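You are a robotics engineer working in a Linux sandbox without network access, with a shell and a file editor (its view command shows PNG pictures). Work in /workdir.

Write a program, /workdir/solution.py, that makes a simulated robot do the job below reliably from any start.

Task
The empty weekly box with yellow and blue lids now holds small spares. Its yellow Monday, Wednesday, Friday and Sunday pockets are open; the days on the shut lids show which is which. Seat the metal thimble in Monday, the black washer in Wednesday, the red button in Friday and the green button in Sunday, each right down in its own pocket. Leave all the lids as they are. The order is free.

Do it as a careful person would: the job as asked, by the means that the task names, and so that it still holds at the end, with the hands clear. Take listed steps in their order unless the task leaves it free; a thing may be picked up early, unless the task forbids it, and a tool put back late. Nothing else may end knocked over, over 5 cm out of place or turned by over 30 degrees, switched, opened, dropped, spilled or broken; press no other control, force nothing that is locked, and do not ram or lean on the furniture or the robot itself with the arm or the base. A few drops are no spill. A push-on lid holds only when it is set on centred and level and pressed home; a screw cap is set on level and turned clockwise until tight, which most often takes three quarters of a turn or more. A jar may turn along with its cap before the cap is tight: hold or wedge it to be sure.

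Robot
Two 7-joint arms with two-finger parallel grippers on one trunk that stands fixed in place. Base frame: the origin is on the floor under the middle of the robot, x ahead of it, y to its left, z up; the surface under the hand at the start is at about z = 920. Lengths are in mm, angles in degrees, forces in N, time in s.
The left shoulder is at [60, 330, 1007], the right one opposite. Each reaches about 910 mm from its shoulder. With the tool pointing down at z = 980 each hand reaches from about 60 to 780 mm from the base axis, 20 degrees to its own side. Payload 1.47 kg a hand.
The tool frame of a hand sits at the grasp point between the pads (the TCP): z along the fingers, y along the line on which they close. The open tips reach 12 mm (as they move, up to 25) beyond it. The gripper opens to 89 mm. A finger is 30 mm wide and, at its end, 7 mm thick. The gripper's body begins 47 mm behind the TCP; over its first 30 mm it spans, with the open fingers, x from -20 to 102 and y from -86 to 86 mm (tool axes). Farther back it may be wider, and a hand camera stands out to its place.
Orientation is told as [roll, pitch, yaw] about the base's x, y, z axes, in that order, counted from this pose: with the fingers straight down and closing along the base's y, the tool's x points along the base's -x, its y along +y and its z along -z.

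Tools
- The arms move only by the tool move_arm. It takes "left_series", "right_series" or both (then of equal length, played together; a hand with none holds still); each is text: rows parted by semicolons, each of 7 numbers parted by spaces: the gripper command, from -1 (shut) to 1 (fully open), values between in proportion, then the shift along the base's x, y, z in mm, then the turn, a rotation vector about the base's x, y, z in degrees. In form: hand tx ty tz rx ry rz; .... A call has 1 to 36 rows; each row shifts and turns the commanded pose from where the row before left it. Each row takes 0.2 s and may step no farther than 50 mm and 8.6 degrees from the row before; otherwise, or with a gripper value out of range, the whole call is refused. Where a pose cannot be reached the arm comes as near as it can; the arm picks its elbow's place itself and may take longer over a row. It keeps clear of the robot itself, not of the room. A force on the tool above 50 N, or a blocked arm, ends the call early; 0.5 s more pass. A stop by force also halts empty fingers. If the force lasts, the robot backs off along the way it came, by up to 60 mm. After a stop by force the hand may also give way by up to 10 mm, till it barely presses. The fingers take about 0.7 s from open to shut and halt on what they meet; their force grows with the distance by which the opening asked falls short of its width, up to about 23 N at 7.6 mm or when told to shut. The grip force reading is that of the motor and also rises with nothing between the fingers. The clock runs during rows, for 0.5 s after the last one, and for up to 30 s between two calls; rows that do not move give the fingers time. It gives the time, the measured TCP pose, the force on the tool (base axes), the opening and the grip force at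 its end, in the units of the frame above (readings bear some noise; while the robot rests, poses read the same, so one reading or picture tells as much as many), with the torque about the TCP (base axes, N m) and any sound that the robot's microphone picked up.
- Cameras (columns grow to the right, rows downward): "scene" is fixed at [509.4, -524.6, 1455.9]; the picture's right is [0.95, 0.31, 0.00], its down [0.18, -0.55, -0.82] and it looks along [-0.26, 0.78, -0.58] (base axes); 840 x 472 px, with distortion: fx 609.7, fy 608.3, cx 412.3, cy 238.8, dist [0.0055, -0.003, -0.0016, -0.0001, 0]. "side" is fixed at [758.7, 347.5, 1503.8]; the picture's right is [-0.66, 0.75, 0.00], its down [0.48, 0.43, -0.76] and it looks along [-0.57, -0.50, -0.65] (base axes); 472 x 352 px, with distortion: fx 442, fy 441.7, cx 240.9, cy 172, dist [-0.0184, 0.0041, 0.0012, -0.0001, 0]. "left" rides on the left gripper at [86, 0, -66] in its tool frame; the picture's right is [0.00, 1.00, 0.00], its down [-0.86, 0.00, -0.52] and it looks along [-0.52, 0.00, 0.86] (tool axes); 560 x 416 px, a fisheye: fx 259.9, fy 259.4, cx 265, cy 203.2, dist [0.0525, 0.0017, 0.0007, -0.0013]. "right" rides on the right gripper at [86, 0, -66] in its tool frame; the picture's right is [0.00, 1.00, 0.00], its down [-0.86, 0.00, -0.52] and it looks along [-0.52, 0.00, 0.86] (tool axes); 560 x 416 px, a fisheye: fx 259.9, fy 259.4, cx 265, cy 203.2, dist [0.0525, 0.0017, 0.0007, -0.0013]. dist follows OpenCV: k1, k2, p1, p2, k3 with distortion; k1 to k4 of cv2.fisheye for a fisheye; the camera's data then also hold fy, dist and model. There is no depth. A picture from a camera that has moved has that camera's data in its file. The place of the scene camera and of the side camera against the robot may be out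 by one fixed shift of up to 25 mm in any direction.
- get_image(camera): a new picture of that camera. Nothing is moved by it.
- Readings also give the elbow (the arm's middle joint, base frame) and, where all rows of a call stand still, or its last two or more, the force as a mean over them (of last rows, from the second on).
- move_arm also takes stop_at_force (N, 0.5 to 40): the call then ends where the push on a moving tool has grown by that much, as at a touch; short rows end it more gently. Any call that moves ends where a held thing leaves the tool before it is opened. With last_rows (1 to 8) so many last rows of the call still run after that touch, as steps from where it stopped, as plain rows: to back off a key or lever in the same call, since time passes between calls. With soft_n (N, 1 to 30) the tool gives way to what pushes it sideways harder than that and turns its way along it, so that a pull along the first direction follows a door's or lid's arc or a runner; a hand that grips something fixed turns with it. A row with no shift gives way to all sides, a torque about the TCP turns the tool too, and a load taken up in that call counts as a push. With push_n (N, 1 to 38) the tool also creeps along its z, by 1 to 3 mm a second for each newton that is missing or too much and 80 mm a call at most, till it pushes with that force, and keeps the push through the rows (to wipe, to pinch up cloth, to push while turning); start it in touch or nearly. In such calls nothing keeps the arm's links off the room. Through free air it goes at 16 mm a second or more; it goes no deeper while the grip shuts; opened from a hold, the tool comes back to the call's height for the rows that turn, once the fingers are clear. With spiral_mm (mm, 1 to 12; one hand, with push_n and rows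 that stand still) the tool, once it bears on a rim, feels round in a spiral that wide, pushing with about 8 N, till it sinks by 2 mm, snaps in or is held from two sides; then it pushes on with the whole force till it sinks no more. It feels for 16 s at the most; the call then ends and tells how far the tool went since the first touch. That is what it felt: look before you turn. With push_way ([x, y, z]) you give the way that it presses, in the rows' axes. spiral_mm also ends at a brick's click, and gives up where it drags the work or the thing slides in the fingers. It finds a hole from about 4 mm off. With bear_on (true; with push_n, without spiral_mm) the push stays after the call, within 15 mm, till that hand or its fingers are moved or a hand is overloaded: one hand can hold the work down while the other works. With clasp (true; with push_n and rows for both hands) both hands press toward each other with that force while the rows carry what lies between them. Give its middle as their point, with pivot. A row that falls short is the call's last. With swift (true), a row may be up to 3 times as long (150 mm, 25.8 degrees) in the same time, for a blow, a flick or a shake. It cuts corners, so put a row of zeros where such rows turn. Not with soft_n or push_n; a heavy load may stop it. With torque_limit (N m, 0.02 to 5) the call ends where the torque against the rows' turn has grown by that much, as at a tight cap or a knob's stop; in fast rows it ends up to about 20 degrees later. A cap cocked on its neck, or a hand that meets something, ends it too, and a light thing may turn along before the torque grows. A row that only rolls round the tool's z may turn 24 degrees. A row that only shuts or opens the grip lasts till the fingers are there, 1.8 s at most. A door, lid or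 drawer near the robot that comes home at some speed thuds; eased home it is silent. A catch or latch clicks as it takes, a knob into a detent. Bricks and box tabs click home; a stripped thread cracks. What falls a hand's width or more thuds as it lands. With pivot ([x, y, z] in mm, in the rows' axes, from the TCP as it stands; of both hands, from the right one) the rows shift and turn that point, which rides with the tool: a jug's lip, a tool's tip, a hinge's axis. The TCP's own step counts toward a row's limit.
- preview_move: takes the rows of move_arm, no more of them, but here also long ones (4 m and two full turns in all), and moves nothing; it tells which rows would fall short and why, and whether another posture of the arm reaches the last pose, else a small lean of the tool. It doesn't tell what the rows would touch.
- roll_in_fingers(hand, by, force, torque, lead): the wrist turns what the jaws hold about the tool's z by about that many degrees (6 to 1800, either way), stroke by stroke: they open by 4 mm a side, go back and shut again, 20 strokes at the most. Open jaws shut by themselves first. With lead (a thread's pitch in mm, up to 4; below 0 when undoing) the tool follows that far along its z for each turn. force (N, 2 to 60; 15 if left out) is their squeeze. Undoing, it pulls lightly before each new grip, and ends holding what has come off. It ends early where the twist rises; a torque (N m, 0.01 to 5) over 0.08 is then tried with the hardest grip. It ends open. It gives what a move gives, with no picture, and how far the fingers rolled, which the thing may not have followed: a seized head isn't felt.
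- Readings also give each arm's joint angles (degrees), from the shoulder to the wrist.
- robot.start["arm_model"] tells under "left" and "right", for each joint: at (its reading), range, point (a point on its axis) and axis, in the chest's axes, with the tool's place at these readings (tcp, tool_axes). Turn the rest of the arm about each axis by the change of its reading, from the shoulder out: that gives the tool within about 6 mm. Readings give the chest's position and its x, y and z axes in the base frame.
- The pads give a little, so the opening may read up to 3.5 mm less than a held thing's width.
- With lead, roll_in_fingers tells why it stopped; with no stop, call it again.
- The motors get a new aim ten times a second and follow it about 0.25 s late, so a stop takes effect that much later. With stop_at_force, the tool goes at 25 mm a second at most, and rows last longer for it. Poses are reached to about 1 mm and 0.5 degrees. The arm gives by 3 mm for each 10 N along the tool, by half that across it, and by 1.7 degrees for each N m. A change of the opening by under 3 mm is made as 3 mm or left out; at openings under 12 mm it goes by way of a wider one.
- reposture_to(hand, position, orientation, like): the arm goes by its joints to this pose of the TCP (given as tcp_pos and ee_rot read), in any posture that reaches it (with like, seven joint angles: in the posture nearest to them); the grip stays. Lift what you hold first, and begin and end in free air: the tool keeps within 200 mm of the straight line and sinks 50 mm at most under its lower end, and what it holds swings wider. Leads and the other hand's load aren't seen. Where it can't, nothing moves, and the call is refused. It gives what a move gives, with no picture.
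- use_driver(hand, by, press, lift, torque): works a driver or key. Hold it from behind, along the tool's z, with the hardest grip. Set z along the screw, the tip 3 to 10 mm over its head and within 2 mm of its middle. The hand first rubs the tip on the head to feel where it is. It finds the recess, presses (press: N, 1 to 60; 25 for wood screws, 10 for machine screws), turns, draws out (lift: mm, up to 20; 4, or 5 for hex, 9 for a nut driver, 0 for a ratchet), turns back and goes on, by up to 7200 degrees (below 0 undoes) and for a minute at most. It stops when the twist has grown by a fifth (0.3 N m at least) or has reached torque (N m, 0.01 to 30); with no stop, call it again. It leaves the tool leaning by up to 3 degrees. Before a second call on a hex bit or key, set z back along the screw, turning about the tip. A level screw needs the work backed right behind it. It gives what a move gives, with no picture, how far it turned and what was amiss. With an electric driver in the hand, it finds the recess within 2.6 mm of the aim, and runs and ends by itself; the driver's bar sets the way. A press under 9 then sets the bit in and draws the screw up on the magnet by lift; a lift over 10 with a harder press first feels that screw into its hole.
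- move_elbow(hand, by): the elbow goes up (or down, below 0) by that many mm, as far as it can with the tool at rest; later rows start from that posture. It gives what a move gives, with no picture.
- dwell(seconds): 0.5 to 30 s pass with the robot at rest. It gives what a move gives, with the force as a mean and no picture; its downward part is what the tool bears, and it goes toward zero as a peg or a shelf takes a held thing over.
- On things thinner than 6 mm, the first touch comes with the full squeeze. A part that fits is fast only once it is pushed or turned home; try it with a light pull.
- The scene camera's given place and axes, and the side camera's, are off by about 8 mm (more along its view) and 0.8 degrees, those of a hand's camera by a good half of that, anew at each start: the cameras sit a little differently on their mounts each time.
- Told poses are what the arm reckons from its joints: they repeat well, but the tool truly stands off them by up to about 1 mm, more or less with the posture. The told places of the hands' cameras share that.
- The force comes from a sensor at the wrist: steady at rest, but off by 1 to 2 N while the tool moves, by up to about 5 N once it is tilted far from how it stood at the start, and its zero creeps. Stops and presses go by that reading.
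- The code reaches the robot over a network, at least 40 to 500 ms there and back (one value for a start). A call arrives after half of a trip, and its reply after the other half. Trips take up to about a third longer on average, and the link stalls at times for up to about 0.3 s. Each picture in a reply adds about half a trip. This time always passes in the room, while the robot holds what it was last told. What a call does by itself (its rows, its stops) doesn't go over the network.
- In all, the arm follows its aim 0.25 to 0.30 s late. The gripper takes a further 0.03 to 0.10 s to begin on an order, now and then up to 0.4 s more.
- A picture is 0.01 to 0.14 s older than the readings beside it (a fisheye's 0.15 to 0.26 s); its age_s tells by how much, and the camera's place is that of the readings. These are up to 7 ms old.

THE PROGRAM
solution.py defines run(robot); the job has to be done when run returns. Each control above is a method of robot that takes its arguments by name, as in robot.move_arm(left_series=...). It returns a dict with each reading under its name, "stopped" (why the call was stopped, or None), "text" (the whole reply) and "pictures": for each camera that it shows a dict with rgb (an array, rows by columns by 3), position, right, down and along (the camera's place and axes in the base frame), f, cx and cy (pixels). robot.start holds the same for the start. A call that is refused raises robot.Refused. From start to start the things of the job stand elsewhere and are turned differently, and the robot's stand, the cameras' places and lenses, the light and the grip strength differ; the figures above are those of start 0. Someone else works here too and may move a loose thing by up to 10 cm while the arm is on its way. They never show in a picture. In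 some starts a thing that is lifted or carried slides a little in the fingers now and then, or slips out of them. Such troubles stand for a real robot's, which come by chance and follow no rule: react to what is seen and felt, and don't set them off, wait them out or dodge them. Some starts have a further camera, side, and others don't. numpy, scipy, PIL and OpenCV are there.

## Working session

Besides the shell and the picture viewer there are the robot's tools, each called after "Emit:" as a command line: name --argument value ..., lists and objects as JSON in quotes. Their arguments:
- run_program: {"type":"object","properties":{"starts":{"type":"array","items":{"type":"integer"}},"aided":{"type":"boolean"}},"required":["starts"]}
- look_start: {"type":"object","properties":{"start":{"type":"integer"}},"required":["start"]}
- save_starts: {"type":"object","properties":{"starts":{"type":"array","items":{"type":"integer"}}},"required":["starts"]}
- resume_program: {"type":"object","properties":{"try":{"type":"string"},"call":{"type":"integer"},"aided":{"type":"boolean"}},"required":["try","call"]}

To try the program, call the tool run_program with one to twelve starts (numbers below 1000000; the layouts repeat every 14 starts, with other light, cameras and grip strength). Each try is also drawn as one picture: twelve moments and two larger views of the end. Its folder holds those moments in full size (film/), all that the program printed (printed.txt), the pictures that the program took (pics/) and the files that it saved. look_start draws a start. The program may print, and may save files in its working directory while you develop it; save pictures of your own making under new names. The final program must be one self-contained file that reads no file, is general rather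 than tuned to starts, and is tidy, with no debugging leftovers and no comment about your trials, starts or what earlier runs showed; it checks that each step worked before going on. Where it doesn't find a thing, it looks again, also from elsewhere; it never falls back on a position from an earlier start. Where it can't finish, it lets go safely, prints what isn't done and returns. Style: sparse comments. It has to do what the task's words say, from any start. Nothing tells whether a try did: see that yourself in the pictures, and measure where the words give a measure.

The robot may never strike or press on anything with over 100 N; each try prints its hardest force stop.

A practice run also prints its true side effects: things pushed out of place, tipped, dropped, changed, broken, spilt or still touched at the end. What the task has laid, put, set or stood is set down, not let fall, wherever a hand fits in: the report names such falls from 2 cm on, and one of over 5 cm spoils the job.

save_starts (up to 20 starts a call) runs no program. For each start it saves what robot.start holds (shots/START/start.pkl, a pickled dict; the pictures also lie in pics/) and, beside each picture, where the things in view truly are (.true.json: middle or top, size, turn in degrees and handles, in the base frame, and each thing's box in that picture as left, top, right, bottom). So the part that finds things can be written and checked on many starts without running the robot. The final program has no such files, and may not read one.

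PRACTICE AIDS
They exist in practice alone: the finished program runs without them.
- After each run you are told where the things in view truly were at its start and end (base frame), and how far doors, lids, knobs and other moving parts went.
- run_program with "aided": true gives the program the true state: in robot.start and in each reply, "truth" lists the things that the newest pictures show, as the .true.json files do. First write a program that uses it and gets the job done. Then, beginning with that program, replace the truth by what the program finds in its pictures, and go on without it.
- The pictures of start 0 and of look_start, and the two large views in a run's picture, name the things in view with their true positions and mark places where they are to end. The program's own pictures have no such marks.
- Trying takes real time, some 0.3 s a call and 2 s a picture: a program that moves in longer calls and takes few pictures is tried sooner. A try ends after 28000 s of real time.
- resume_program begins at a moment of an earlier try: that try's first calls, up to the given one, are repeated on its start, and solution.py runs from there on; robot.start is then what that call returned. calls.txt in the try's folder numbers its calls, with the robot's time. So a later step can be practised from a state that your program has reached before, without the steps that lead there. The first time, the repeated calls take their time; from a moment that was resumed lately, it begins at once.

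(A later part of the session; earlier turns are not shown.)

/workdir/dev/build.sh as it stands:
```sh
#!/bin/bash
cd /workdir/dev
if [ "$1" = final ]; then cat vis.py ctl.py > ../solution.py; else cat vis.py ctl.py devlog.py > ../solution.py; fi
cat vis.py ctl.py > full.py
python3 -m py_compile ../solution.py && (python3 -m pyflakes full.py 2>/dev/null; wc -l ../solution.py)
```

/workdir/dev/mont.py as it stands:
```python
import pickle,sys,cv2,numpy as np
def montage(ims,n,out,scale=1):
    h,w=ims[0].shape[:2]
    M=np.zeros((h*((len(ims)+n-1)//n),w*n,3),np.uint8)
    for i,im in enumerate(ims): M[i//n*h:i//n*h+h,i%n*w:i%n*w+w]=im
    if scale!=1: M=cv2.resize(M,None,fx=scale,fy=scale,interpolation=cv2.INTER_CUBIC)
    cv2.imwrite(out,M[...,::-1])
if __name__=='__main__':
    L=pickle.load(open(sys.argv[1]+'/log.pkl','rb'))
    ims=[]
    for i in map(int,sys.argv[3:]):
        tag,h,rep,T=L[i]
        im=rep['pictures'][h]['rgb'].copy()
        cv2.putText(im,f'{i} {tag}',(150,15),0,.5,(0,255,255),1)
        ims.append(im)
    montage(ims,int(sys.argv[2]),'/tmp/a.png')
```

```bash
cd /workdir/dev && cat ctl.py
```

```text
# ---------------------------------------------------------------- the arms

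SHOULDERS = {"left": np.array([60.0, 330.0]), "right": np.array([60.0, -330.0])}
EASY_REACH = 600.0
FULL_OPENING, PICK_OPENING = 88.8, 38.0


class Setback(Exception):
    """A step did not work out."""


class NotFound(Setback):
    """A search of the whole counter did not turn a thing up."""


def require(condition, otherwise):
    if not condition:
        raise Setback(otherwise)


class Arm:
    def __init__(self, robot, side):
        self.robot, self.side = robot, side
        self.outward = 1 if side == "left" else -1
        self.mount = np.zeros(6)
        self.asked_opening = FULL_OPENING
        self.read(robot.start)
        self.aim = self.tcp

    def read(self, reply):
        self.tcp = np.array(reply[f"{self.side}_tcp_pos"], float)
        self.attitude = Rotation.from_euler("xyz", reply[f"{self.side}_ee_rot"], degrees=True)
        self.force = np.array(reply[f"{self.side}_force"], float)
        self.opening = reply[f"{self.side}_width"]
        self.grip_force = reply[f"{self.side}_finger_force"]

    def holds(self):
        return self.grip_force > 2.5

    def distance(self, points):
        return max(np.linalg.norm(point[:2] - SHOULDERS[self.side]) for point in points)

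    def series(self, to, yaw, pitch, step):
        shift, spin = to - self.aim, np.zeros(3)
        if yaw is not None:
            attitude = Rotation.from_euler("yz", [pitch, yaw], degrees=True)
            spin = (attitude * self.attitude.inv()).as_rotvec(degrees=True)
        count = min(math.ceil(max(np.linalg.norm(shift) / step, np.linalg.norm(spin) / 8, 1)), 35)
        grip = 2 * self.asked_opening / FULL_OPENING - 1
        rows = [[grip, *shift / count, *spin / count]] * count + [[grip] + [0] * 6]
        return {f"{self.side}_series": ";".join(" ".join(f"{value:.4f}" for value in row) for row in rows)}

    def reaches(self, to, yaw):
        return "fall short" not in self.robot.preview_move(**self.series(to, yaw, 0, 40))["text"]

    def send(self, to, yaw=None, pitch=0, step=40, **stops):
        """Moves in a straight line. Gives whether it got there without a stop."""
        reply = self.robot.move_arm(**self.series(to, yaw, pitch, step), **stops)
        self.read(reply)
        arrived = reply["stopped"] is None and np.linalg.norm(self.tcp - to) < 4
        # Counting half of each miss takes out the arm's steady offset without chasing its play.
        self.aim = (to + self.tcp) / 2 if arrived else self.tcp
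        return arrived

    def move(self, to, yaw=None, **how):
        require(self.send(to, yaw, **how), f"the {self.side} hand was stopped on its way")

    def settle(self, to, yaw):
        for _ in range(4):
            self.move(to, yaw, step=3, stop_at_force=3)
            if np.linalg.norm((self.tcp - to)[:2]) < 0.6:
                return

    def lower(self, z, force):
        """Creeps down to a height. Gives whether it touched something first."""
        return not self.send(np.array([*self.aim[:2], z]), step=1, stop_at_force=force)

    def rise(self, z):
        if self.tcp[2] < z - 5:
            self.send(np.array([*self.aim[:2], z]), step=25)

    def grip(self, opening):
        self.asked_opening = opening
        self.send(self.aim)

    def look(self):
        picture = self.robot.get_image(camera=self.side)["pictures"][self.side]
        return View(picture, self.mount, self.tcp, self.attitude.as_matrix() @ np.diag([-1, 1, -1]), self.opening)

    def park(self):
        place = np.array([300, self.outward * 380, COUNTER_Z + 230])
        if np.linalg.norm(self.tcp - place) > 10:
            self.rise(COUNTER_Z + 180)
            self.asked_opening = FULL_OPENING
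            self.send(place, 0)


# ---------------------------------------------------------------- planning

LANE_U, LANE_V = -85.0, 155.0


def heading_of(yaw):
    return turn(yaw)[:, 0]


def footprint(tcp, yaw, thick, margin=0.0):
    """Points on the counter's level under both fingers, opened for a pick."""
    along = np.linspace(-1, 1, 9) * (FINGER_HALF_WIDTH + margin)
    across = PICK_OPENING / 2 + np.linspace(0, thick + margin, 5)
    return tcp + cuboid(along, np.r_[across, -across], [0]) @ turn(yaw).T


def gap_to(points, middle, half):
    beyond = np.abs(points[:, :2] - middle) - half
    return (np.linalg.norm(np.maximum(beyond, 0), axis=1) + np.minimum(beyond.max(1), 0)).min()


def room_for_fingers(box, tcp, yaw):
    """The least gap between the fingers, with their tips on the counter, and the box or its open lids."""
    gaps = []
    for low, _, thick in FINGER:
        points = to_box(box, footprint(tcp, yaw, thick))
        gaps.append(gap_to(points, (-4.5, 0), (4, BOX_HALF[1])))
        if low <= SHUT_TOP:
            gaps.append(gap_to(points, (0, 0), BOX_HALF))
    return min(gaps)


def grips(arm, view, box, spot):
    """The ways in which the fingers fit round a thing, the best first: a yaw, and how far it is ahead of the TCP."""
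    counter = view.cues(spot.point)["counter"]
    rated = []
    for yaw, ahead in itertools.product(box[3] + arm.outward * np.arange(-30, 150, 15), (AHEAD, 9.0, -9.0)):
        tcp = spot.point - ahead * heading_of(yaw)
        room = room_for_fingers(box, tcp, yaw)
        px = view.project(footprint(tcp, yaw, FINGER[1][2], margin=4))
        clutter = np.mean((1 - sample(counter, px)) * view.shows(px))
        askew = 0 if spot.heading is None else abs(math.sin(math.radians(yaw - spot.heading)))
        awkward = abs(yaw - box[3]) / 200 + abs(ahead - AHEAD) / 8
        if room > 1:
            rated.append((min(room, 9) / 6 - 3 * clutter - 3 * askew - awkward, yaw, ahead))
    return [grip for _, *grip in sorted(rated, reverse=True)]


def way_to_pocket(box, thing, tcp, yaw):
    """The u, v and yaw of each stop from a grip to before the thing's pocket: round the box, never over it."""
    u, v, _ = to_box(box, tcp)
    way = [(u, v, yaw)]
    if u > -BOX_HALF[0] and abs(v) < LANE_V:
        v = math.copysign(LANE_V, v)
        way.append((u, v, yaw))
    if not LANE_U - 30 < u < LANE_U + 3:
        way.append((LANE_U, v, yaw))
    return way + [(LANE_U, OPEN_V[thing.day], box[3])]


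# ---------------------------------------------------------------- the job

# Heights over the counter: of the TCP for looking, of the fingertips for letting go, of clutter to carry things over.
SURVEY_HEIGHT, HOVER_HEIGHT, LOW_HEIGHT, RELEASE_HEIGHT, CLUTTER_HEIGHT = 180.0, 100.0, 55.0, 21.6, 35.0
# Places of the TCP in the box's frame, with v and yaw counted toward the arm's own side.
CALIBRATION_POSES = ((-31, 20, 100, -30, 0), (-31, 20, 100, 60, 0), (-51, 20, 110, 0, -20), (-60, 60, 180, 0, 0))
SURVEY_PLACES = ((-60, 60), (-170, 40), (-130, 240), (20, 220))
ATTEMPTS = 6

# A thing in the hand: the opening on it, how far it is ahead of the TCP, and how far it may hang below the fingertips.
Hold = namedtuple("Hold", "thing opening ahead hang")


class Job:
    def __init__(self, robot):
        self.arms = [Arm(robot, side) for side in SHOULDERS]
        self.arm = None
        self.box = None
        self.box_views = None
        self.handled = set()
        self.way_back = []
        self.felt_z = None

    def sight_box(self):
        """Gets a first idea of the box's pose, from where the hands stand or else from a sweep over the counter."""
        for place in (None, (480, 60), (600, 60), (380, 60), (480, 280)):
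            for arm in self.arms:
                if place is not None:
                    self.park_all_but(arm)
                    arm.send(np.array([place[0], arm.outward * place[1], COUNTER_Z + 230]), 0)
                box = find_box(arm.look(), None, free_height=True)
                if box is not None:
                    self.box = np.array([*box[:2], COUNTER_Z, box[3]])
                    return
        raise Setback("the box was not found")

    def park_all_but(self, arm):
        for other in self.arms:
            if other is not arm:
                other.park()

    def hand_over_to(self, arm):
        """Makes an arm the working one, and learns from views of the box how its camera really sits."""
        if arm is self.arm:
            return
        self.arm = None
        self.park_all_but(arm)
        arm.mount, views, boxes = np.zeros(6), [], []
        for u, v, h, yaw, pitch in CALIBRATION_POSES:
            arm.send(to_room(self.box, [u, arm.outward * v, h]), self.box[3] + arm.outward * yaw, pitch)
            view = arm.look()
            box = find_box(view, self.box, free_height=True)
            if box is not None:
                views.append(view)
                boxes.append(box)
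        result = calibrate(views, boxes, self.felt_z) if len(views) >= 3 else None
        if result is None:
            self.box = None
            raise Setback(f"the {arm.side} camera's views of the box don't agree")
        arm.mount, self.box = result
        self.arm, self.box_views = arm, (views, boxes)

    def note_counter(self, z):
        """Takes the counter's felt height, which also pins down the camera's place better than sight alone."""
        require(self.felt_z is None or z < self.felt_z + 2.5, "the fingers came down on something")
        self.felt_z = self.box[2] = z
        result = calibrate(*self.box_views, z)
        if result is not None:
            self.arm.mount = result[0]

    def arm_for(self, *points):
        if self.arm is not None and self.arm.distance(points) < EASY_REACH:
            return self.arm
        return min(self.arms, key=lambda arm: arm.distance(points))

    def look(self):
        """A view from the working hand. The box's pose is brought up to date if the view shows it."""
        view = self.arm.look()
        box = find_box(view, self.box)
        if box is not None:
            self.box = box
        return view

    def find(self, view, thing, centre, half):
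        spot = find_thing(view, thing, self.box, centre, half, may_lie=thing in self.handled)
        return spot if spot is not None and to_box(self.box, spot.point)[0] < BOX_HALF[0] + 60 else None

    def sightings(self, thing):
        """Surveys the counter from place after place, and yields each view and spot where the thing seems to show."""
        first = self.arm or self.arm_for(pocket_of(self.box, thing))
        for arm in sorted(self.arms, key=lambda arm: arm is not first):
            for u, v in SURVEY_PLACES:
                self.hand_over_to(arm)
                arm.asked_opening = FULL_OPENING
                arm.send(to_room(self.box, [u, arm.outward * v, SURVEY_HEIGHT]), self.box[3])
                view = self.look()
                spot = self.find(view, thing, to_room(self.box, [-100, 0, 0]), (190, 400))
                if spot is not None:
                    yield view, spot

    def hover_over(self, thing):
        """Brings the working hand over the thing, following it if it is moved. Gives two views and its spot."""
        for survey, spot in self.sightings(thing):
            for _ in range(4):
                self.hand_over_to(self.arm_for(spot.point, pocket_of(self.box, thing)))
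                self.arm.asked_opening = PICK_OPENING
                self.arm.send(spot.point + HOVER_HEIGHT * UP, self.box[3])
                view = self.look()
                spot, before = self.find(view, thing, spot.point, (130, 130)), spot
                if spot is None:
                    break
                if np.linalg.norm(spot.point - before.point) < 25:
                    return (survey, view), spot
        raise NotFound("it was not found")

    def approach(self, thing, spot, yaw, ahead):
        """Brings the open fingers just over the thing. Gives its spot as seen from there."""
        arm, tcp = self.arm, spot.point - ahead * heading_of(yaw)
        arm.move(tcp + HOVER_HEIGHT * UP, yaw)
        arm.move(tcp + LOW_HEIGHT * UP, yaw, step=5, stop_at_force=4)
        view = arm.look()
        if view.without(self.box).shows(inner_pixels(view, thing, spot)).mean() < 0.9:
            return spot
        seen = self.find(view, thing, spot.point, (20, 20))
        require(seen is not None and np.linalg.norm(seen.point - spot.point) < 7, "it is no longer where it was seen")
        return seen

    def take(self, thing, spot, yaw, ahead):
        """Feels for the counter with the fingertips, backs off to the thing's grip height and shuts on it."""
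        arm, reach = self.arm, tip_reach(PICK_OPENING)
        arm.move(spot.point - ahead * heading_of(yaw) + (reach + 6) * UP, yaw, step=5, stop_at_force=4)
        require(arm.lower(self.box[2] + reach - 8, 2.5), "the counter was not felt")
        self.note_counter(arm.tcp[2] - reach)
        grip_at = thing.grip_at if spot.heading is None else 2.0
        grasp = np.array([*arm.aim[:2], self.tcp_z(grip_at, thing.width)])
        arm.move(grasp, yaw)
        self.handled.add(thing)
        self.way_back = [(grasp, yaw)]
        arm.grip(thing.width - thing.squeeze)
        require(arm.holds() and arm.opening < thing.width + 1.2 and arm.force[2] < 3, "the grip did not sit right")
        if ahead < 0:
            self.way_back = [(grasp + 25 * heading_of(yaw), yaw)]
            raise Setback("it has to be drawn away from the box first")
        return Hold(thing, arm.opening, ahead, grip_at + (6 if thing is THIMBLE else 0))

    def tcp_z(self, tip_height, opening):
        return self.felt_z + tip_height + tip_reach(opening)

    def carry(self, hold, u, v, yaw, over):
        """Carries the thing no higher than it takes to clear what is that tall, so that a slip drops it little."""
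        arm = self.arm
        to = to_room(self.box, [u, v, 0])
        to[2] = self.tcp_z(over + 3.3 + hold.hang, arm.opening)
        arrived = arm.send(to, yaw, step=20)
        require(arm.holds(), "it slipped out of the fingers")
        require(abs(arm.opening - hold.opening) < (2.0 if hold.thing is THIMBLE else 0.8), "it shifted in the fingers")
        require(arrived, "the hand was stopped while carrying it")
        self.way_back.append((to, yaw))

    def fetch(self, thing):
        """Picks the thing up and brings it before its pocket. Gives the hold, and the height that it clears."""
        views, spot = self.hover_over(thing)
        grip = next((grip for grip in grips(self.arm, views[-1], self.box, spot)
                     if self.arm.reaches(spot.point + LOW_HEIGHT * UP, grip[0])), None)
        require(grip is not None, "there is no room for the fingers round it")
        yaw, ahead = grip
        spot = self.approach(thing, spot, yaw, ahead)
        way = way_to_pocket(self.box, thing, spot.point - ahead * heading_of(yaw), yaw)
        clear = way_is_clear(views, self.box, to_room(self.box, [(u, v, 0) for u, v, _ in way]))
        over = DISC_HEIGHT if clear else CLUTTER_HEIGHT
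        hold = self.take(thing, spot, yaw, ahead)
        for stop in way:
            self.carry(hold, *stop, over)
        return hold, over

    def put_in(self, hold, over):
        arm, thing = self.arm, hold.thing
        view = arm.look()
        require(still_there(view, self.box), "the box is no longer where it was seen")
        offset = None if thing is THIMBLE else held_offset(view, thing, self.box, hold.ahead)
        ahead, beside = (hold.ahead, 0) if offset is None else offset
        require(ahead > 1.5, "it sits too far back in the fingers")
        u, v = POCKET_U - max(ahead + 1, 5), OPEN_V[thing.day] - beside
        for stop in (LANE_U, u):
            self.carry(hold, stop, v, self.box[3], max(over, SHUT_TOP))
        view = arm.look()
        box = fit_box(view, self.box, fewest_lids=2)
        require(box is not None or still_there(view, self.box), "the box is no longer where it was seen")
        self.box = self.box if box is None else box
        release_z = self.tcp_z(RELEASE_HEIGHT, arm.opening)
        arm.settle(np.array([*to_room(self.box, [u, v, 0])[:2], min(arm.aim[2], release_z + 5)]), self.box[3])
        if arm.lower(release_z, 2):
            require(arm.tcp[2] < release_z + 2, "it met something above the pocket")
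        arm.grip(arm.opening + 6)
        arm.move(arm.aim - 5 * heading_of(self.box[3]) + 55 * UP, step=20)

    def back_off(self):
        """Sets a held thing down where it was taken from, and lifts the hand clear."""
        arm = self.arm
        if arm is None:
            return
        for to, yaw in self.way_back[:0:-1]:
            if arm.holds():
                arm.send(to, yaw, step=20)
        if arm.holds():
            arm.send(*self.way_back[0], step=4, stop_at_force=3)
        if arm.asked_opening < PICK_OPENING:
            arm.grip(PICK_OPENING)
        arm.rise(COUNTER_Z + HOVER_HEIGHT)

    def is_seated(self, thing):
        self.hand_over_to(self.arm_for(pocket_of(self.box, thing)))
        for u in (15, -5):
            self.arm.asked_opening = FULL_OPENING
            self.arm.rise(self.box[2] + HOVER_HEIGHT)
            self.arm.send(to_room(self.box, [u, OPEN_V[thing.day], HOVER_HEIGHT]), self.box[3])
            if in_pocket(self.look(), thing, self.box):
                return True
        return False

    def seat(self, thing):
        """Tries till the thing is seen in its pocket. Gives whether it is."""
        for attempt in range(ATTEMPTS + 1):
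            try:
                if self.box is None:
                    self.sight_box()
                if thing in self.handled and self.is_seated(thing):
                    return True
                if attempt < ATTEMPTS:
                    self.put_in(*self.fetch(thing))
            except Setback as setback:
                print(f"{thing.name}: {setback}")
                self.back_off()
                if isinstance(setback, NotFound):
                    break
        return False


def run(robot):
    job, left = Job(robot), list(THINGS)
    try:
        # The second round is for a thing that another one lay in the way of.
        for thing in THINGS + THINGS:
            if thing in left and job.seat(thing):
                left.remove(thing)
    except robot.Refused as refusal:
        print(f"The robot refused a move: {refusal}")
        job.back_off()
    job.park_all_but(None)
    for thing in left:
        print(f"Not done: the {thing.name} is not seated in {thing.day}.")
    if not left:
        print("All four things are seated.")
```

```bash
cd /workdir/dev && cat devlog.py marg.py slid.py pics.py; ls /workdir /workdir/dev; ./build.sh
```

```text
# ---- dev logging
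import pickle as _pk, traceback as _tb
_OUT = open('out.txt', 'w'); _LOG = []
def _say(*a): print(*a, file=_OUT, flush=True)
np.set_printoptions(precision=1, suppress=True, linewidth=200)
def _wrap(name, fmt):
    f = globals()[name]
    def g(*a, **k):
        r = f(*a, **k); _say('   ', name, fmt(a, r)); return r
    globals()[name] = g
_wrap('find_box', lambda a, r: r)
_wrap('still_there', lambda a, r: r)
_wrap('fit_box', lambda a, r: r if r is not None else 'None')
_wrap('calibrate', lambda a, r: (len(a[0]), r))
_wrap('find_thing', lambda a, r: (a[1].name, r and (r.point, round(r.score, 2), r.heading)))
_wrap('in_pocket', lambda a, r: (a[1].name, r))
_wrap('held_offset', lambda a, r: r)
_wrap('grips', lambda a, r: np.array(r[:4]).tolist())
_wrap('way_is_clear', lambda a, r: r)
_send, _look, _run, _print = Arm.send, Arm.look, run, print
def _s(self, to, yaw=None, pitch=0, step=40, **k):
    r = _send(self, to, yaw, pitch, step, **k)
    _say(_tb.extract_stack()[-2].name, _tb.extract_stack()[-3].name, self.side[0], _T.get('time_s'), self.tcp, 'err', self.tcp - to, 'yaw', yaw if yaw is None else round(yaw, 1), 'F', self.force, 'w', self.opening, 'gf', self.grip_force, '' if r else 'STOP ' + str(_T.get('stopped'))[:70], *[l for l in _T['text'].split('\n') if 'sound' in l or 'heard' in l])
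    return r
def _l(self):
    v = _look(self)
    _LOG.append(dict(hand=self.side, tag=_tb.extract_stack()[-3].name + '/' + _tb.extract_stack()[-2].name, pic=_T['pic'], mount=self.mount, tcp=v.tcp, axes=v.tool_axes, opening=v.opening, box=_J[0].box, truth=_T.get('truth')))
    _say('  PIC', len(_LOG) - 1, _LOG[-1]['tag']); return v
Arm.send, Arm.look = _s, _l
_T, _J = {}, []
_init = Job.__init__
def _i(self, robot): _init(self, robot); _J.append(self)
Job.__init__ = _i
class _Spy:
    def __init__(s, r): s.r = r
    def __getattr__(s, n): return getattr(s.r, n)
    def move_arm(s, **k): r = s.r.move_arm(**k); _T.update(r); return r
    def get_image(s, camera): r = s.r.get_image(camera=camera); _T['pic'] = r['pictures'][camera]; _T['truth'] = r.get('truth'); return r
_back = Job.back_off
def _b(self): _say('SETBACK', _tb.format_exc().strip().split('\n')[-1]); _back(self)
Job.back_off = _b
def run(robot):
    try: _run(_Spy(robot))
    finally: _pk.dump(_LOG, open('views.pkl', 'wb'))
import sys,re,glob,numpy as np
num=lambda s:[float(x) for x in re.findall(r'-?\d+\.?\d*',s)]
for pat in sys.argv[1:]:
  for d in sorted(glob.glob('/workdir/runs/'+pat+'*')):
    o=d.split('/')[-1]+': '
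    for l in open(d+'/out.txt'):
        if 'calibrate' in l:
            n=num(l); o+=('| cal%d z%.1f '%(n[0],n[9]-920) if not prev.startswith('lower') else '') if len(n)>5 else '| calFAIL '
        elif l.startswith('lower take'): o+='(t%.1f'%(num(l)[3]-944.06)
        elif l.startswith('grip take'): o+=' w%.1f g%.0f'%(num(l)[10],num(l)[11])
        elif 'way_is_clear False' in l: o+=' HIGH'
        elif 'held_offset' in l: o+=' '+re.sub(r'\s+',' ',l.split('held_offset')[1].strip())
        elif l.startswith('lower put_in'): o+=' r%.1f%s'%(num(l)[3]-945,'!' if 'STOP' in l else '')
        elif 'in_pocket' in l: o+=') ' if 'True' in l else ' NOTIN) '
        elif 'SETBACK' in l: o+=' <<'+l.split(':')[-1].strip()+'>> '
        elif 'fit_box None' in l and 'put_in' in prev: o+=' NOFIT'
        elif 'find_box None' in l: o+='_'
        elif 'find_thing' in l and 'None)\n' in l[-6:] and 'find_thing' not in prev and 'grips' not in prev: o+='?'
        elif 'STOP' in l: o+=' STOP:'+l.split()[0]+' '
        prev=l
    print(o)
import sys,re,glob
for pat in sys.argv[1:]:
  for d in sorted(glob.glob('/workdir/runs/'+pat+'*')):
    o=d.split('/')[-1]+': '; w0=None
    for l in open(d+'/out.txt'):
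        m=re.search(r' [lr] (\d+\.\d) .* w (\d+\.\d)',l)
        if not m: continue
        t,w=map(float,m.groups())
        if l.startswith('grip take'): w0,t0=w,t; o+='[%.1f'%w; continue
        if w0 is None: continue
        if l.startswith('grip'): o+=' %.0fs] '%(t-t0); w0=None
        elif abs(w-w0)>0.25:
            o+=' ->%.1f@%.1f'%(w,t-t0); w0=w
            if float(re.search(r' gf (\S+)',l).group(1))<4: o+='LOST] '; w0=None
    print(o)
import pickle,sys,cv2,glob
from mont import montage
d=sys.argv[1] if '/' in sys.argv[1] else sorted(glob.glob('/workdir/runs/*_start'+sys.argv[1]))[-1]
L=pickle.load(open(d+'/views.pkl','rb')); ims=[]
for i in map(int,sys.argv[3:]):
    im=L[i]['pic']['rgb'].copy(); cv2.putText(im,f"{i} {L[i]['tag']}",(120,15),0,.5,(0,255,255),1); ims.append(im)
montage(ims,int(sys.argv[2]),'/tmp/a.png')
/workdir:
__pycache__
dev
pics
runs
shots
solution.py
start0
summ.py

/workdir/dev:
build.sh
cal.pkl
common.py
ctl.py
ctl_ok1.py
ctl_old.py
data.py
devlog.py
ed.py
exp.py
exp2.py
full.py
gather.py
marg.py
mont.py
pics.py
slid.py
stat.sh
t_all.py
t_box.py
t_cal.py
t_fb.py
t_fp.py
t_geo.py
t_geo2.py
t_gl.py
t_item.py
t_low.py
t_mouth.py
t_pk.py
t_pk2.py
t_pk3.py
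t_reach.py
t_th.py
t_th2.py
t_th3.py
t_thm.py
t_way.py
vis.py
vis_ok1.py
vis_old.py
923 ../solution.py
```

Emit:
run_program --starts '[4201,4302,4403,4504,4605,4706,4807,4908,5009,5110,5211,5312]'

```text
start 4201: the program ran to its end; ended at 164 s after 112 calls; force stops 0; side effects: none; picture: runs/015_start4201/film.png
truly, at the start (base frame, mm): thimble middle [425.0, 266.0, 930.0], turned 46.0 degrees; monday morning cell top [469.0, 146.0, 922.0], turned -90.0 degrees; tap washer middle [356.0, 12.0, 922.0], turned 59.0 degrees; wednesday morning cell top [469.0, 82.0, 922.0], turned -90.0 degrees; red coat button middle [342.0, 171.0, 922.0], turned 39.0 degrees; friday morning cell top [469.0, 18.0, 922.0], turned -90.0 degrees; green coat button middle [396.0, -31.0, 922.0], turned 47.0 degrees; sunday morning cell top [469.0, -46.0, 922.0], turned -90.0 degrees; sunday morning lid middle [485.0, -46.0, 960.0], turned to 85.0 degrees (shut 0.0, open 85.0); monday morning lid middle [485.0, 146.0, 960.0], turned to 85.0 degrees (shut 0.0, open 85.0); bottle cork middle [380.0, -170.0, 937.0], turned -90.0 degrees; friday morning lid middle [485.0, 18.0, 960.0], turned to 85.0 degrees (shut 0.0, open 85.0); saturday morning lid middle [466.0, -14.0, 939.0], turned to -0.0 degrees (shut 0.0, open 85.0); tuesday morning lid middle [467.0, 114.0, 939.0], turned to -0.0 degrees (shut 0.0, open 85.0); sunday evening lid middle [513.0, -46.0, 939.0], turned to -0.0 degrees (shut 0.0, open 85.0); wednesday morning lid middle [485.0, 82.0, 960.0], turned to 85.0 degrees (shut 0.0, open 85.0)
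truly, at the end (base frame, mm): thimble middle [461.0, 142.0, 932.0], turned 45.0 degrees; monday morning cell top [469.0, 146.0, 922.0], turned -90.0 degrees; tap washer middle [469.0, 82.0, 924.0], turned 63.0 degrees; wednesday morning cell top [469.0, 82.0, 922.0], turned -90.0 degrees; red coat button middle [469.0, 16.0, 924.0], turned 45.0 degrees; friday morning cell top [469.0, 18.0, 922.0], turned -90.0 degrees; green coat button middle [467.0, -46.0, 924.0], turned 46.0 degrees; sunday morning cell top [469.0, -46.0, 922.0], turned -90.0 degrees; bottle cork middle [380.0, -170.0, 937.0], turned -90.0 degrees; monday morning lid middle [485.0, 146.0, 960.0], turned to 85.0 degrees (shut 0.0, open 85.0); walnut middle [598.0, 288.0, 939.0], turned -72.0 degrees; tuesday morning lid middle [467.0, 114.0, 939.0], turned to -0.0 degrees (shut 0.0, open 85.0); walnut middle [612.0, 331.0, 939.0], turned -144.0 degrees; sour cherry middle [612.0, -401.0, 934.0], turned 139.0 degrees; monday evening lid middle [514.0, 146.0, 939.0], turned to -0.0 degrees (shut 0.0, open 85.0); sour cherry middle [614.0, -427.0, 934.0], turned -119.0 degrees
truly, parts that move: sunday morning lid turns from 0 (shut) to 85 (open) degrees: 85 at the start, 85 to 85 on the way, 85 at the end; monday morning lid turns from 0 (shut) to 85 (open) degrees: 85 at the start, 85 to 85 on the way, 85 at the end; friday morning lid turns from 0 (shut) to 85 (open) degrees: 85 at the start, 85 to 85 on the way, 85 at the end; saturday morning lid turns from 0 (shut) to 85 (open) degrees: -0 at the start, -0 to -0 on the way, -0 at the end; tuesday morning lid turns from 0 (shut) to 85 (open) degrees: -0 at the start, -0 to -0 on the way, -0 at the end; sunday evening lid turns from 0 (shut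) to 85 (open) degrees: -0 at the start, -0 to -0 on the way, -0 at the end; wednesday morning lid turns from 0 (shut) to 85 (open) degrees: 85 at the start, 85 to 85 on the way, 85 at the end; monday evening lid turns from 0 (shut) to 85 (open) degrees: -0 at the start, -0 to -0 on the way, -0 at the end
All four things are seated.

start 4302: the program ran to its end; ended at 165 s after 130 calls; force stops 0; side effects: none; picture: runs/015_start4302/film.png
truly, at the start (base frame, mm): thimble middle [434.0, 131.0, 930.0], turned -52.0 degrees; monday morning cell top [569.0, 46.0, 922.0], turned -90.0 degrees; tap washer middle [467.0, -32.0, 922.0], turned -148.0 degrees; wednesday morning cell top [569.0, -18.0, 922.0], turned -90.0 degrees; red coat button middle [431.0, 40.0, 922.0], turned -146.0 degrees; friday morning cell top [569.0, -82.0, 922.0], turned -90.0 degrees; green coat button middle [567.0, -195.0, 922.0], turned 115.0 degrees; sunday morning cell top [569.0, -146.0, 922.0], turned -90.0 degrees; bottle cork middle [480.0, -270.0, 937.0], turned -90.0 degrees; monday morning lid middle [585.0, 46.0, 960.0], turned to 85.0 degrees (shut 0.0, open 85.0); sunday morning lid middle [585.0, -146.0, 960.0], turned to 85.0 degrees (shut 0.0, open 85.0); tuesday morning lid middle [567.0, 14.0, 939.0], turned to -0.0 degrees (shut 0.0, open 85.0); saturday morning lid middle [566.0, -114.0, 939.0], turned to -0.0 degrees (shut 0.0, open 85.0); wednesday morning lid middle [585.0, -18.0, 960.0], turned to 85.0 degrees (shut 0.0, open 85.0); friday morning lid middle [585.0, -82.0, 960.0], turned to 85.0 degrees (shut 0.0, open 85.0); monday evening lid middle [614.0, 46.0, 939.0], turned to -0.0 degrees (shut 0.0, open 85.0)
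truly, at the end (base frame, mm): thimble middle [563.0, 43.0, 932.0], turned -63.0 degrees; monday morning cell top [569.0, 46.0, 922.0], turned -90.0 degrees; tap washer middle [569.0, -20.0, 924.0], turned -151.0 degrees; wednesday morning cell top [569.0, -18.0, 922.0], turned -90.0 degrees; red coat button middle [569.0, -81.0, 924.0], turned -146.0 degrees; friday morning cell top [569.0, -82.0, 922.0], turned -90.0 degrees; green coat button middle [565.0, -144.0, 924.0], turned -152.0 degrees; sunday morning cell top [569.0, -146.0, 922.0], turned -90.0 degrees; bottle cork middle [480.0, -270.0, 937.0], turned -90.0 degrees; kitchen scale tare button middle [474.0, 595.0, 939.0], slid to -0.0 (shut 0.0, open 2.0); sunday morning lid middle [585.0, -146.0, 960.0], turned to 85.0 degrees (shut 0.0, open 85.0); saturday morning lid middle [566.0, -114.0, 939.0], turned to -0.0 degrees (shut 0.0, open 85.0); kitchen scale middle [560.0, 650.0, 929.0], turned -90.0 degrees; brass pestle middle [672.0, -288.0, 936.0], turned 179.0 degrees; sunday evening lid middle [613.0, -146.0, 939.0], turned to -0.0 degrees (shut 0.0, open 85.0)
truly, parts that move: monday morning lid turns from 0 (shut) to 85 (open) degrees: 85 at the start, 85 to 85 on the way, 85 at the end; sunday morning lid turns from 0 (shut) to 85 (open) degrees: 85 at the start, 85 to 85 on the way, 85 at the end; tuesday morning lid turns from 0 (shut) to 85 (open) degrees: -0 at the start, -0 to -0 on the way, -0 at the end; saturday morning lid turns from 0 (shut) to 85 (open) degrees: -0 at the start, -0 to -0 on the way, -0 at the end; wednesday morning lid turns from 0 (shut) to 85 (open) degrees: 85 at the start, 85 to 85 on the way, 85 at the end; friday morning lid turns from 0 (shut) to 85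 (open) degrees: 85 at the start, 85 to 85 on the way, 85 at the end; monday evening lid turns from 0 (shut) to 85 (open) degrees: -0 at the start, -0 to -0 on the way, -0 at the end; tuesday evening lid turns from 0 (shut) to 85 (open) degrees: -0 at the start, -0 to -0 on the way, -0 at the end
thimble: it is no longer where it was seen
All four things are seated.

start 4403: the program ran to its end; ended at 184 s after 148 calls; force stops 0; side effects: none; picture: runs/015_start4403/film.png
truly, at the start (base frame, mm): thimble middle [405.0, 95.0, 930.0], turned 120.0 degrees; monday morning cell top [519.0, 96.0, 922.0], turned -90.0 degrees; tap washer middle [389.0, 28.0, 922.0], turned 75.0 degrees; wednesday morning cell top [519.0, 32.0, 922.0], turned -90.0 degrees; red coat button middle [463.0, 47.0, 922.0], turned -81.0 degrees; friday morning cell top [519.0, -32.0, 922.0], turned -90.0 degrees; green coat button middle [394.0, -11.0, 922.0], turned 47.0 degrees; sunday morning cell top [519.0, -96.0, 922.0], turned -90.0 degrees; bottle cork middle [430.0, -220.0, 937.0], turned -90.0 degrees; sunday morning lid middle [535.0, -96.0, 960.0], turned to 85.0 degrees (shut 0.0, open 85.0); saturday morning lid middle [517.0, -64.0, 939.0], turned to -0.0 degrees (shut 0.0, open 85.0); friday morning lid middle [535.0, -32.0, 960.0], turned to 85.0 degrees (shut 0.0, open 85.0); sunday evening lid middle [564.0, -96.0, 939.0], turned to -0.0 degrees (shut 0.0, open 85.0); thursday morning lid middle [517.0, 0.0, 939.0], turned to -0.0 degrees (shut 0.0, open 85.0); saturday evening lid middle [564.0, -64.0, 939.0], turned to -0.0 degrees (shut 0.0, open 85.0); monday morning lid middle [535.0, 96.0, 960.0], turned to 85.0 degrees (shut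 0.0, open 85.0)
truly, at the end (base frame, mm): thimble middle [516.0, 95.0, 932.0], turned 116.0 degrees; monday morning cell top [519.0, 96.0, 922.0], turned -90.0 degrees; tap washer middle [518.0, 31.0, 924.0], turned 104.0 degrees; wednesday morning cell top [519.0, 32.0, 922.0], turned -90.0 degrees; red coat button middle [519.0, -32.0, 924.0], turned -81.0 degrees; friday morning cell top [519.0, -32.0, 922.0], turned -90.0 degrees; green coat button middle [517.0, -95.0, 924.0], turned 46.0 degrees; sunday morning cell top [519.0, -96.0, 922.0], turned -90.0 degrees; bottle cork middle [430.0, -220.0, 937.0], turned -90.0 degrees; kitchen scale tare button middle [424.0, 645.0, 939.0], slid to -0.0 (shut 0.0, open 2.0); brass pestle middle [623.0, -238.0, 936.0], turned 179.0 degrees; monday morning lid middle [535.0, 96.0, 960.0], turned to 85.0 degrees (shut 0.0, open 85.0); sunday morning lid middle [535.0, -96.0, 960.0], turned to 85.0 degrees (shut 0.0, open 85.0); chilled lamb cube middle [651.0, 450.0, 937.0], turned 180.0 degrees; sour cherry middle [662.0, -451.0, 934.0], turned 139.0 degrees; walnut middle [662.0, 282.0, 939.0], turned -144.0 degrees
truly, parts that move: sunday morning lid turns from 0 (shut) to 85 (open) degrees: 85 at the start, 85 to 85 on the way, 85 at the end; saturday morning lid turns from 0 (shut) to 85 (open) degrees: -0 at the start, -0 to -0 on the way, -0 at the end; friday morning lid turns from 0 (shut) to 85 (open) degrees: 85 at the start, 85 to 85 on the way, 85 at the end; sunday evening lid turns from 0 (shut) to 85 (open) degrees: -0 at the start, -0 to -0 on the way, -0 at the end; thursday morning lid turns from 0 (shut) to 85 (open) degrees: -0 at the start, -0 to -0 on the way, -0 at the end; saturday evening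 lid turns from 0 (shut) to 85 (open) degrees: -0 at the start, -0 to -0 on the way, -0 at the end; monday morning lid turns from 0 (shut) to 85 (open) degrees: 85 at the start, 85 to 85 on the way, 85 at the end; tuesday morning lid turns from 0 (shut) to 85 (open) degrees: -0 at the start, -0 to -0 on the way, -0 at the end
red button: it slipped out of the fingers
All four things are seated.

start 4504: the program ran to its end; ended at 202 s after 122 calls; force stops 0; side effects: none; picture: runs/015_start4504/film.png
truly, at the start (base frame, mm): thimble middle [510.0, 155.0, 930.0], turned 163.0 degrees; monday morning cell top [569.0, 146.0, 922.0], turned -90.0 degrees; tap washer middle [435.0, 8.0, 922.0], turned 55.0 degrees; wednesday morning cell top [569.0, 82.0, 922.0], turned -90.0 degrees; red coat button middle [428.0, 80.0, 922.0], turned -87.0 degrees; friday morning cell top [569.0, 18.0, 922.0], turned -90.0 degrees; green coat button middle [501.0, -13.0, 922.0], turned -79.0 degrees; sunday morning cell top [569.0, -46.0, 922.0], turned -90.0 degrees; bottle cork middle [480.0, -170.0, 937.0], turned -90.0 degrees; sunday morning lid middle [585.0, -46.0, 960.0], turned to 85.0 degrees (shut 0.0, open 85.0); monday morning lid middle [585.0, 146.0, 960.0], turned to 85.0 degrees (shut 0.0, open 85.0); saturday morning lid middle [566.0, -14.0, 939.0], turned to -0.0 degrees (shut 0.0, open 85.0); tuesday morning lid middle [567.0, 114.0, 939.0], turned to -0.0 degrees (shut 0.0, open 85.0); friday morning lid middle [585.0, 18.0, 960.0], turned to 85.0 degrees (shut 0.0, open 85.0); wednesday morning lid middle [585.0, 82.0, 960.0], turned to 85.0 degrees (shut 0.0, open 85.0); sunday evening lid middle [613.0, -46.0, 939.0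], turned to -0.0 degrees (shut 0.0, open 85.0)
truly, at the end (base frame, mm): thimble middle [567.0, 140.0, 932.0], turned 170.0 degrees; monday morning cell top [569.0, 146.0, 922.0], turned -90.0 degrees; tap washer middle [568.0, 82.0, 924.0], turned 56.0 degrees; wednesday morning cell top [569.0, 82.0, 922.0], turned -90.0 degrees; red coat button middle [569.0, 18.0, 924.0], turned -84.0 degrees; friday morning cell top [569.0, 18.0, 922.0], turned -90.0 degrees; green coat button middle [571.0, -47.0, 924.0], turned -81.0 degrees; sunday morning cell top [569.0, -46.0, 922.0], turned -90.0 degrees; bottle cork middle [480.0, -170.0, 937.0], turned -90.0 degrees; monday morning lid middle [585.0, 146.0, 960.0], turned to 85.0 degrees (shut 0.0, open 85.0); kitchen scale tare button middle [474.0, 695.0, 939.0], slid to -0.0 (shut 0.0, open 2.0); tuesday morning lid middle [567.0, 114.0, 939.0], turned to -0.0 degrees (shut 0.0, open 85.0); monday evening lid middle [614.0, 146.0, 939.0], turned to -0.0 degrees (shut 0.0, open 85.0)
truly, parts that move: sunday morning lid turns from 0 (shut) to 85 (open) degrees: 85 at the start, 85 to 85 on the way, 85 at the end; monday morning lid turns from 0 (shut) to 85 (open) degrees: 85 at the start, 85 to 85 on the way, 85 at the end; saturday morning lid turns from 0 (shut) to 85 (open) degrees: -0 at the start, -0 to -0 on the way, -0 at the end; tuesday morning lid turns from 0 (shut) to 85 (open) degrees: -0 at the start, -0 to -0 on the way, -0 at the end; friday morning lid turns from 0 (shut) to 85 (open) degrees: 85 at the start, 85 to 85 on the way, 85 at the end; wednesday morning lid turns from 0 (shut) to 85 (open) degrees: 85 at the start, 85 to 85 on the way, 85 at the end; sunday evening lid turns from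 0 (shut) to 85 (open) degrees: -0 at the start, -0 to -0 on the way, -0 at the end; thursday morning lid turns from 0 (shut) to 85 (open) degrees: -0 at the start, -0 to -0 on the way, -0 at the end
All four things are seated.

start 4605: the program ran to its end; ended at 152 s after 120 calls; force stops 0; side effects: none; picture: runs/015_start4605/film.png
truly, at the start (base frame, mm): thimble middle [447.0, 24.0, 930.0], turned -38.0 degrees; monday morning cell top [569.0, 46.0, 922.0], turned -90.0 degrees; tap washer middle [509.0, -72.0, 922.0], turned -101.0 degrees; wednesday morning cell top [569.0, -18.0, 922.0], turned -90.0 degrees; red coat button middle [457.0, -36.0, 922.0], turned -18.0 degrees; friday morning cell top [569.0, -82.0, 922.0], turned -90.0 degrees; green coat button middle [577.0, -203.0, 922.0], turned -52.0 degrees; sunday morning cell top [569.0, -146.0, 922.0], turned -90.0 degrees; bottle cork middle [480.0, -270.0, 937.0], turned -90.0 degrees; monday morning lid middle [585.0, 46.0, 960.0], turned to 85.0 degrees (shut 0.0, open 85.0); tuesday morning lid middle [567.0, 14.0, 939.0], turned to -0.0 degrees (shut 0.0, open 85.0); wednesday morning lid middle [585.0, -18.0, 960.0], turned to 85.0 degrees (shut 0.0, open 85.0); monday evening lid middle [614.0, 46.0, 939.0], turned to -0.0 degrees (shut 0.0, open 85.0); thursday morning lid middle [566.0, -50.0, 939.0], turned to -0.0 degrees (shut 0.0, open 85.0); sunday morning lid middle [585.0, -146.0, 960.0], turned to 85.0 degrees (shut 0.0, open 85.0); tuesday evening lid middle [614.0, 14.0, 939.0], turned to -0.0 degrees (shut 0.0, open 85.0)
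truly, at the end (base frame, mm): thimble middle [567.0, 44.0, 932.0], turned -39.0 degrees; monday morning cell top [569.0, 46.0, 922.0], turned -90.0 degrees; tap washer middle [569.0, -19.0, 924.0], turned -99.0 degrees; wednesday morning cell top [569.0, -18.0, 922.0], turned -90.0 degrees; red coat button middle [569.0, -83.0, 924.0], turned -18.0 degrees; friday morning cell top [569.0, -82.0, 922.0], turned -90.0 degrees; green coat button middle [564.0, -145.0, 924.0], turned -80.0 degrees; sunday morning cell top [569.0, -146.0, 922.0], turned -90.0 degrees; bottle cork middle [480.0, -270.0, 937.0], turned -90.0 degrees; kitchen scale tare button middle [474.0, 595.0, 939.0], slid to -0.0 (shut 0.0, open 2.0); sunday morning lid middle [585.0, -146.0, 960.0], turned to 85.0 degrees (shut 0.0, open 85.0); saturday morning lid middle [566.0, -114.0, 939.0], turned to -0.0 degrees (shut 0.0, open 85.0); kitchen scale middle [560.0, 650.0, 929.0], turned -90.0 degrees; brass pestle middle [672.0, -288.0, 936.0], turned 179.0 degrees; sunday evening lid middle [613.0, -146.0, 939.0], turned to -0.0 degrees (shut 0.0, open 85.0)
truly, parts that move: monday morning lid turns from 0 (shut) to 85 (open) degrees: 85 at the start, 85 to 85 on the way, 85 at the end; tuesday morning lid turns from 0 (shut) to 85 (open) degrees: -0 at the start, -0 to -0 on the way, -0 at the end; wednesday morning lid turns from 0 (shut) to 85 (open) degrees: 85 at the start, 85 to 85 on the way, 85 at the end; monday evening lid turns from 0 (shut) to 85 (open) degrees: -0 at the start, -0 to -0 on the way, -0 at the end; thursday morning lid turns from 0 (shut) to 85 (open) degrees: -0 at the start, -0 to -0 on the way, -0 at the end; sunday morning lid turns from 0 (shut) to 85 (open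) degrees: 85 at the start, 85 to 85 on the way, 85 at the end; tuesday evening lid turns from 0 (shut) to 85 (open) degrees: -0 at the start, -0 to -0 on the way, -0 at the end; friday morning lid turns from 0 (shut) to 85 (open) degrees: 85 at the start, 85 to 85 on the way, 85 at the end
All four things are seated.

start 4706: the program ran to its end; ended at 157 s after 131 calls; force stops 0; side effects: none; picture: runs/015_start4706/film.png
truly, at the start (base frame, mm): thimble middle [438.0, 20.0, 930.0], turned 72.0 degrees; monday morning cell top [569.0, 46.0, 922.0], turned -90.0 degrees; tap washer middle [447.0, -80.0, 922.0], turned -91.0 degrees; wednesday morning cell top [569.0, -18.0, 922.0], turned -90.0 degrees; red coat button middle [478.0, -37.0, 922.0], turned 76.0 degrees; friday morning cell top [569.0, -82.0, 922.0], turned -90.0 degrees; green coat button middle [451.0, -230.0, 922.0], turned 168.0 degrees; sunday morning cell top [569.0, -146.0, 922.0], turned -90.0 degrees; bottle cork middle [480.0, -270.0, 937.0], turned -90.0 degrees; sunday morning lid middle [585.0, -146.0, 960.0], turned to 85.0 degrees (shut 0.0, open 85.0); saturday morning lid middle [566.0, -114.0, 939.0], turned to -0.0 degrees (shut 0.0, open 85.0); friday morning lid middle [585.0, -82.0, 960.0], turned to 85.0 degrees (shut 0.0, open 85.0); thursday morning lid middle [566.0, -50.0, 939.0], turned to -0.0 degrees (shut 0.0, open 85.0); sunday evening lid middle [613.0, -146.0, 939.0], turned to -0.0 degrees (shut 0.0, open 85.0); monday morning lid middle [585.0, 46.0, 960.0], turned to 85.0 degrees (shut 0.0, open 85.0); saturday evening lid middle [613.0, -114.0, 939.0], turned to -0.0 degrees (shut 0.0, open 85.0)
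truly, at the end (base frame, mm): thimble middle [569.0, 49.0, 932.0], turned 75.0 degrees; monday morning cell top [569.0, 46.0, 922.0], turned -90.0 degrees; tap washer middle [569.0, -21.0, 924.0], turned -91.0 degrees; wednesday morning cell top [569.0, -18.0, 922.0], turned -90.0 degrees; red coat button middle [569.0, -81.0, 924.0], turned 76.0 degrees; friday morning cell top [569.0, -82.0, 922.0], turned -90.0 degrees; green coat button middle [567.0, -145.0, 924.0], turned 171.0 degrees; sunday morning cell top [569.0, -146.0, 922.0], turned -90.0 degrees; bottle cork middle [480.0, -270.0, 937.0], turned -90.0 degrees; kitchen scale tare button middle [474.0, 595.0, 939.0], slid to -0.0 (shut 0.0, open 2.0); sunday morning lid middle [585.0, -146.0, 960.0], turned to 85.0 degrees (shut 0.0, open 85.0); saturday morning lid middle [566.0, -114.0, 939.0], turned to -0.0 degrees (shut 0.0, open 85.0); kitchen scale middle [560.0, 650.0, 929.0], turned -90.0 degrees; brass pestle middle [672.0, -288.0, 936.0], turned 179.0 degrees; sunday evening lid middle [613.0, -146.0, 939.0], turned to -0.0 degrees (shut 0.0, open 85.0)
truly, parts that move: sunday morning lid turns from 0 (shut) to 85 (open) degrees: 85 at the start, 85 to 85 on the way, 85 at the end; saturday morning lid turns from 0 (shut) to 85 (open) degrees: -0 at the start, -0 to -0 on the way, -0 at the end; friday morning lid turns from 0 (shut) to 85 (open) degrees: 85 at the start, 85 to 85 on the way, 85 at the end; thursday morning lid turns from 0 (shut) to 85 (open) degrees: -0 at the start, -0 to -0 on the way, -0 at the end; sunday evening lid turns from 0 (shut) to 85 (open) degrees: -0 at the start, -0 to -0 on the way, -0 at the end; monday morning lid turns from 0 (shut) to 85 (open)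 degrees: 85 at the start, 85 to 85 on the way, 85 at the end; saturday evening lid turns from 0 (shut) to 85 (open) degrees: -0 at the start, -0 to -0 on the way, -0 at the end; tuesday morning lid turns from 0 (shut) to 85 (open) degrees: -0 at the start, -0 to -0 on the way, -0 at the end
red button: it is no longer where it was seen
All four things are seated.

start 4807: the program ran to its end; ended at 252 s after 207 calls; force stops 0; side effects: none; picture: runs/015_start4807/film.png
truly, at the start (base frame, mm): thimble middle [571.0, 131.0, 930.0], turned 142.0 degrees; monday morning cell top [519.0, 46.0, 922.0], turned -90.0 degrees; tap washer middle [470.0, -78.0, 922.0], turned -113.0 degrees; wednesday morning cell top [519.0, -18.0, 922.0], turned -90.0 degrees; red coat button middle [408.0, 32.0, 922.0], turned -80.0 degrees; friday morning cell top [519.0, -82.0, 922.0], turned -90.0 degrees; green coat button middle [535.0, -193.0, 922.0], turned -85.0 degrees; sunday morning cell top [519.0, -146.0, 922.0], turned -90.0 degrees; bottle cork middle [430.0, -270.0, 937.0], turned -90.0 degrees; monday morning lid middle [535.0, 46.0, 960.0], turned to 85.0 degrees (shut 0.0, open 85.0); sunday morning lid middle [535.0, -146.0, 960.0], turned to 85.0 degrees (shut 0.0, open 85.0); saturday morning lid middle [516.0, -114.0, 939.0], turned to -0.0 degrees (shut 0.0, open 85.0); friday morning lid middle [535.0, -82.0, 960.0], turned to 85.0 degrees (shut 0.0, open 85.0); tuesday morning lid middle [517.0, 14.0, 939.0], turned to -0.0 degrees (shut 0.0, open 85.0); wednesday morning lid middle [535.0, -18.0, 960.0], turned to 85.0 degrees (shut 0.0, open 85.0); monday evening lid middle [564.0, 46.0, 939.0], turned to -0.0 degrees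 (shut 0.0, open 85.0)
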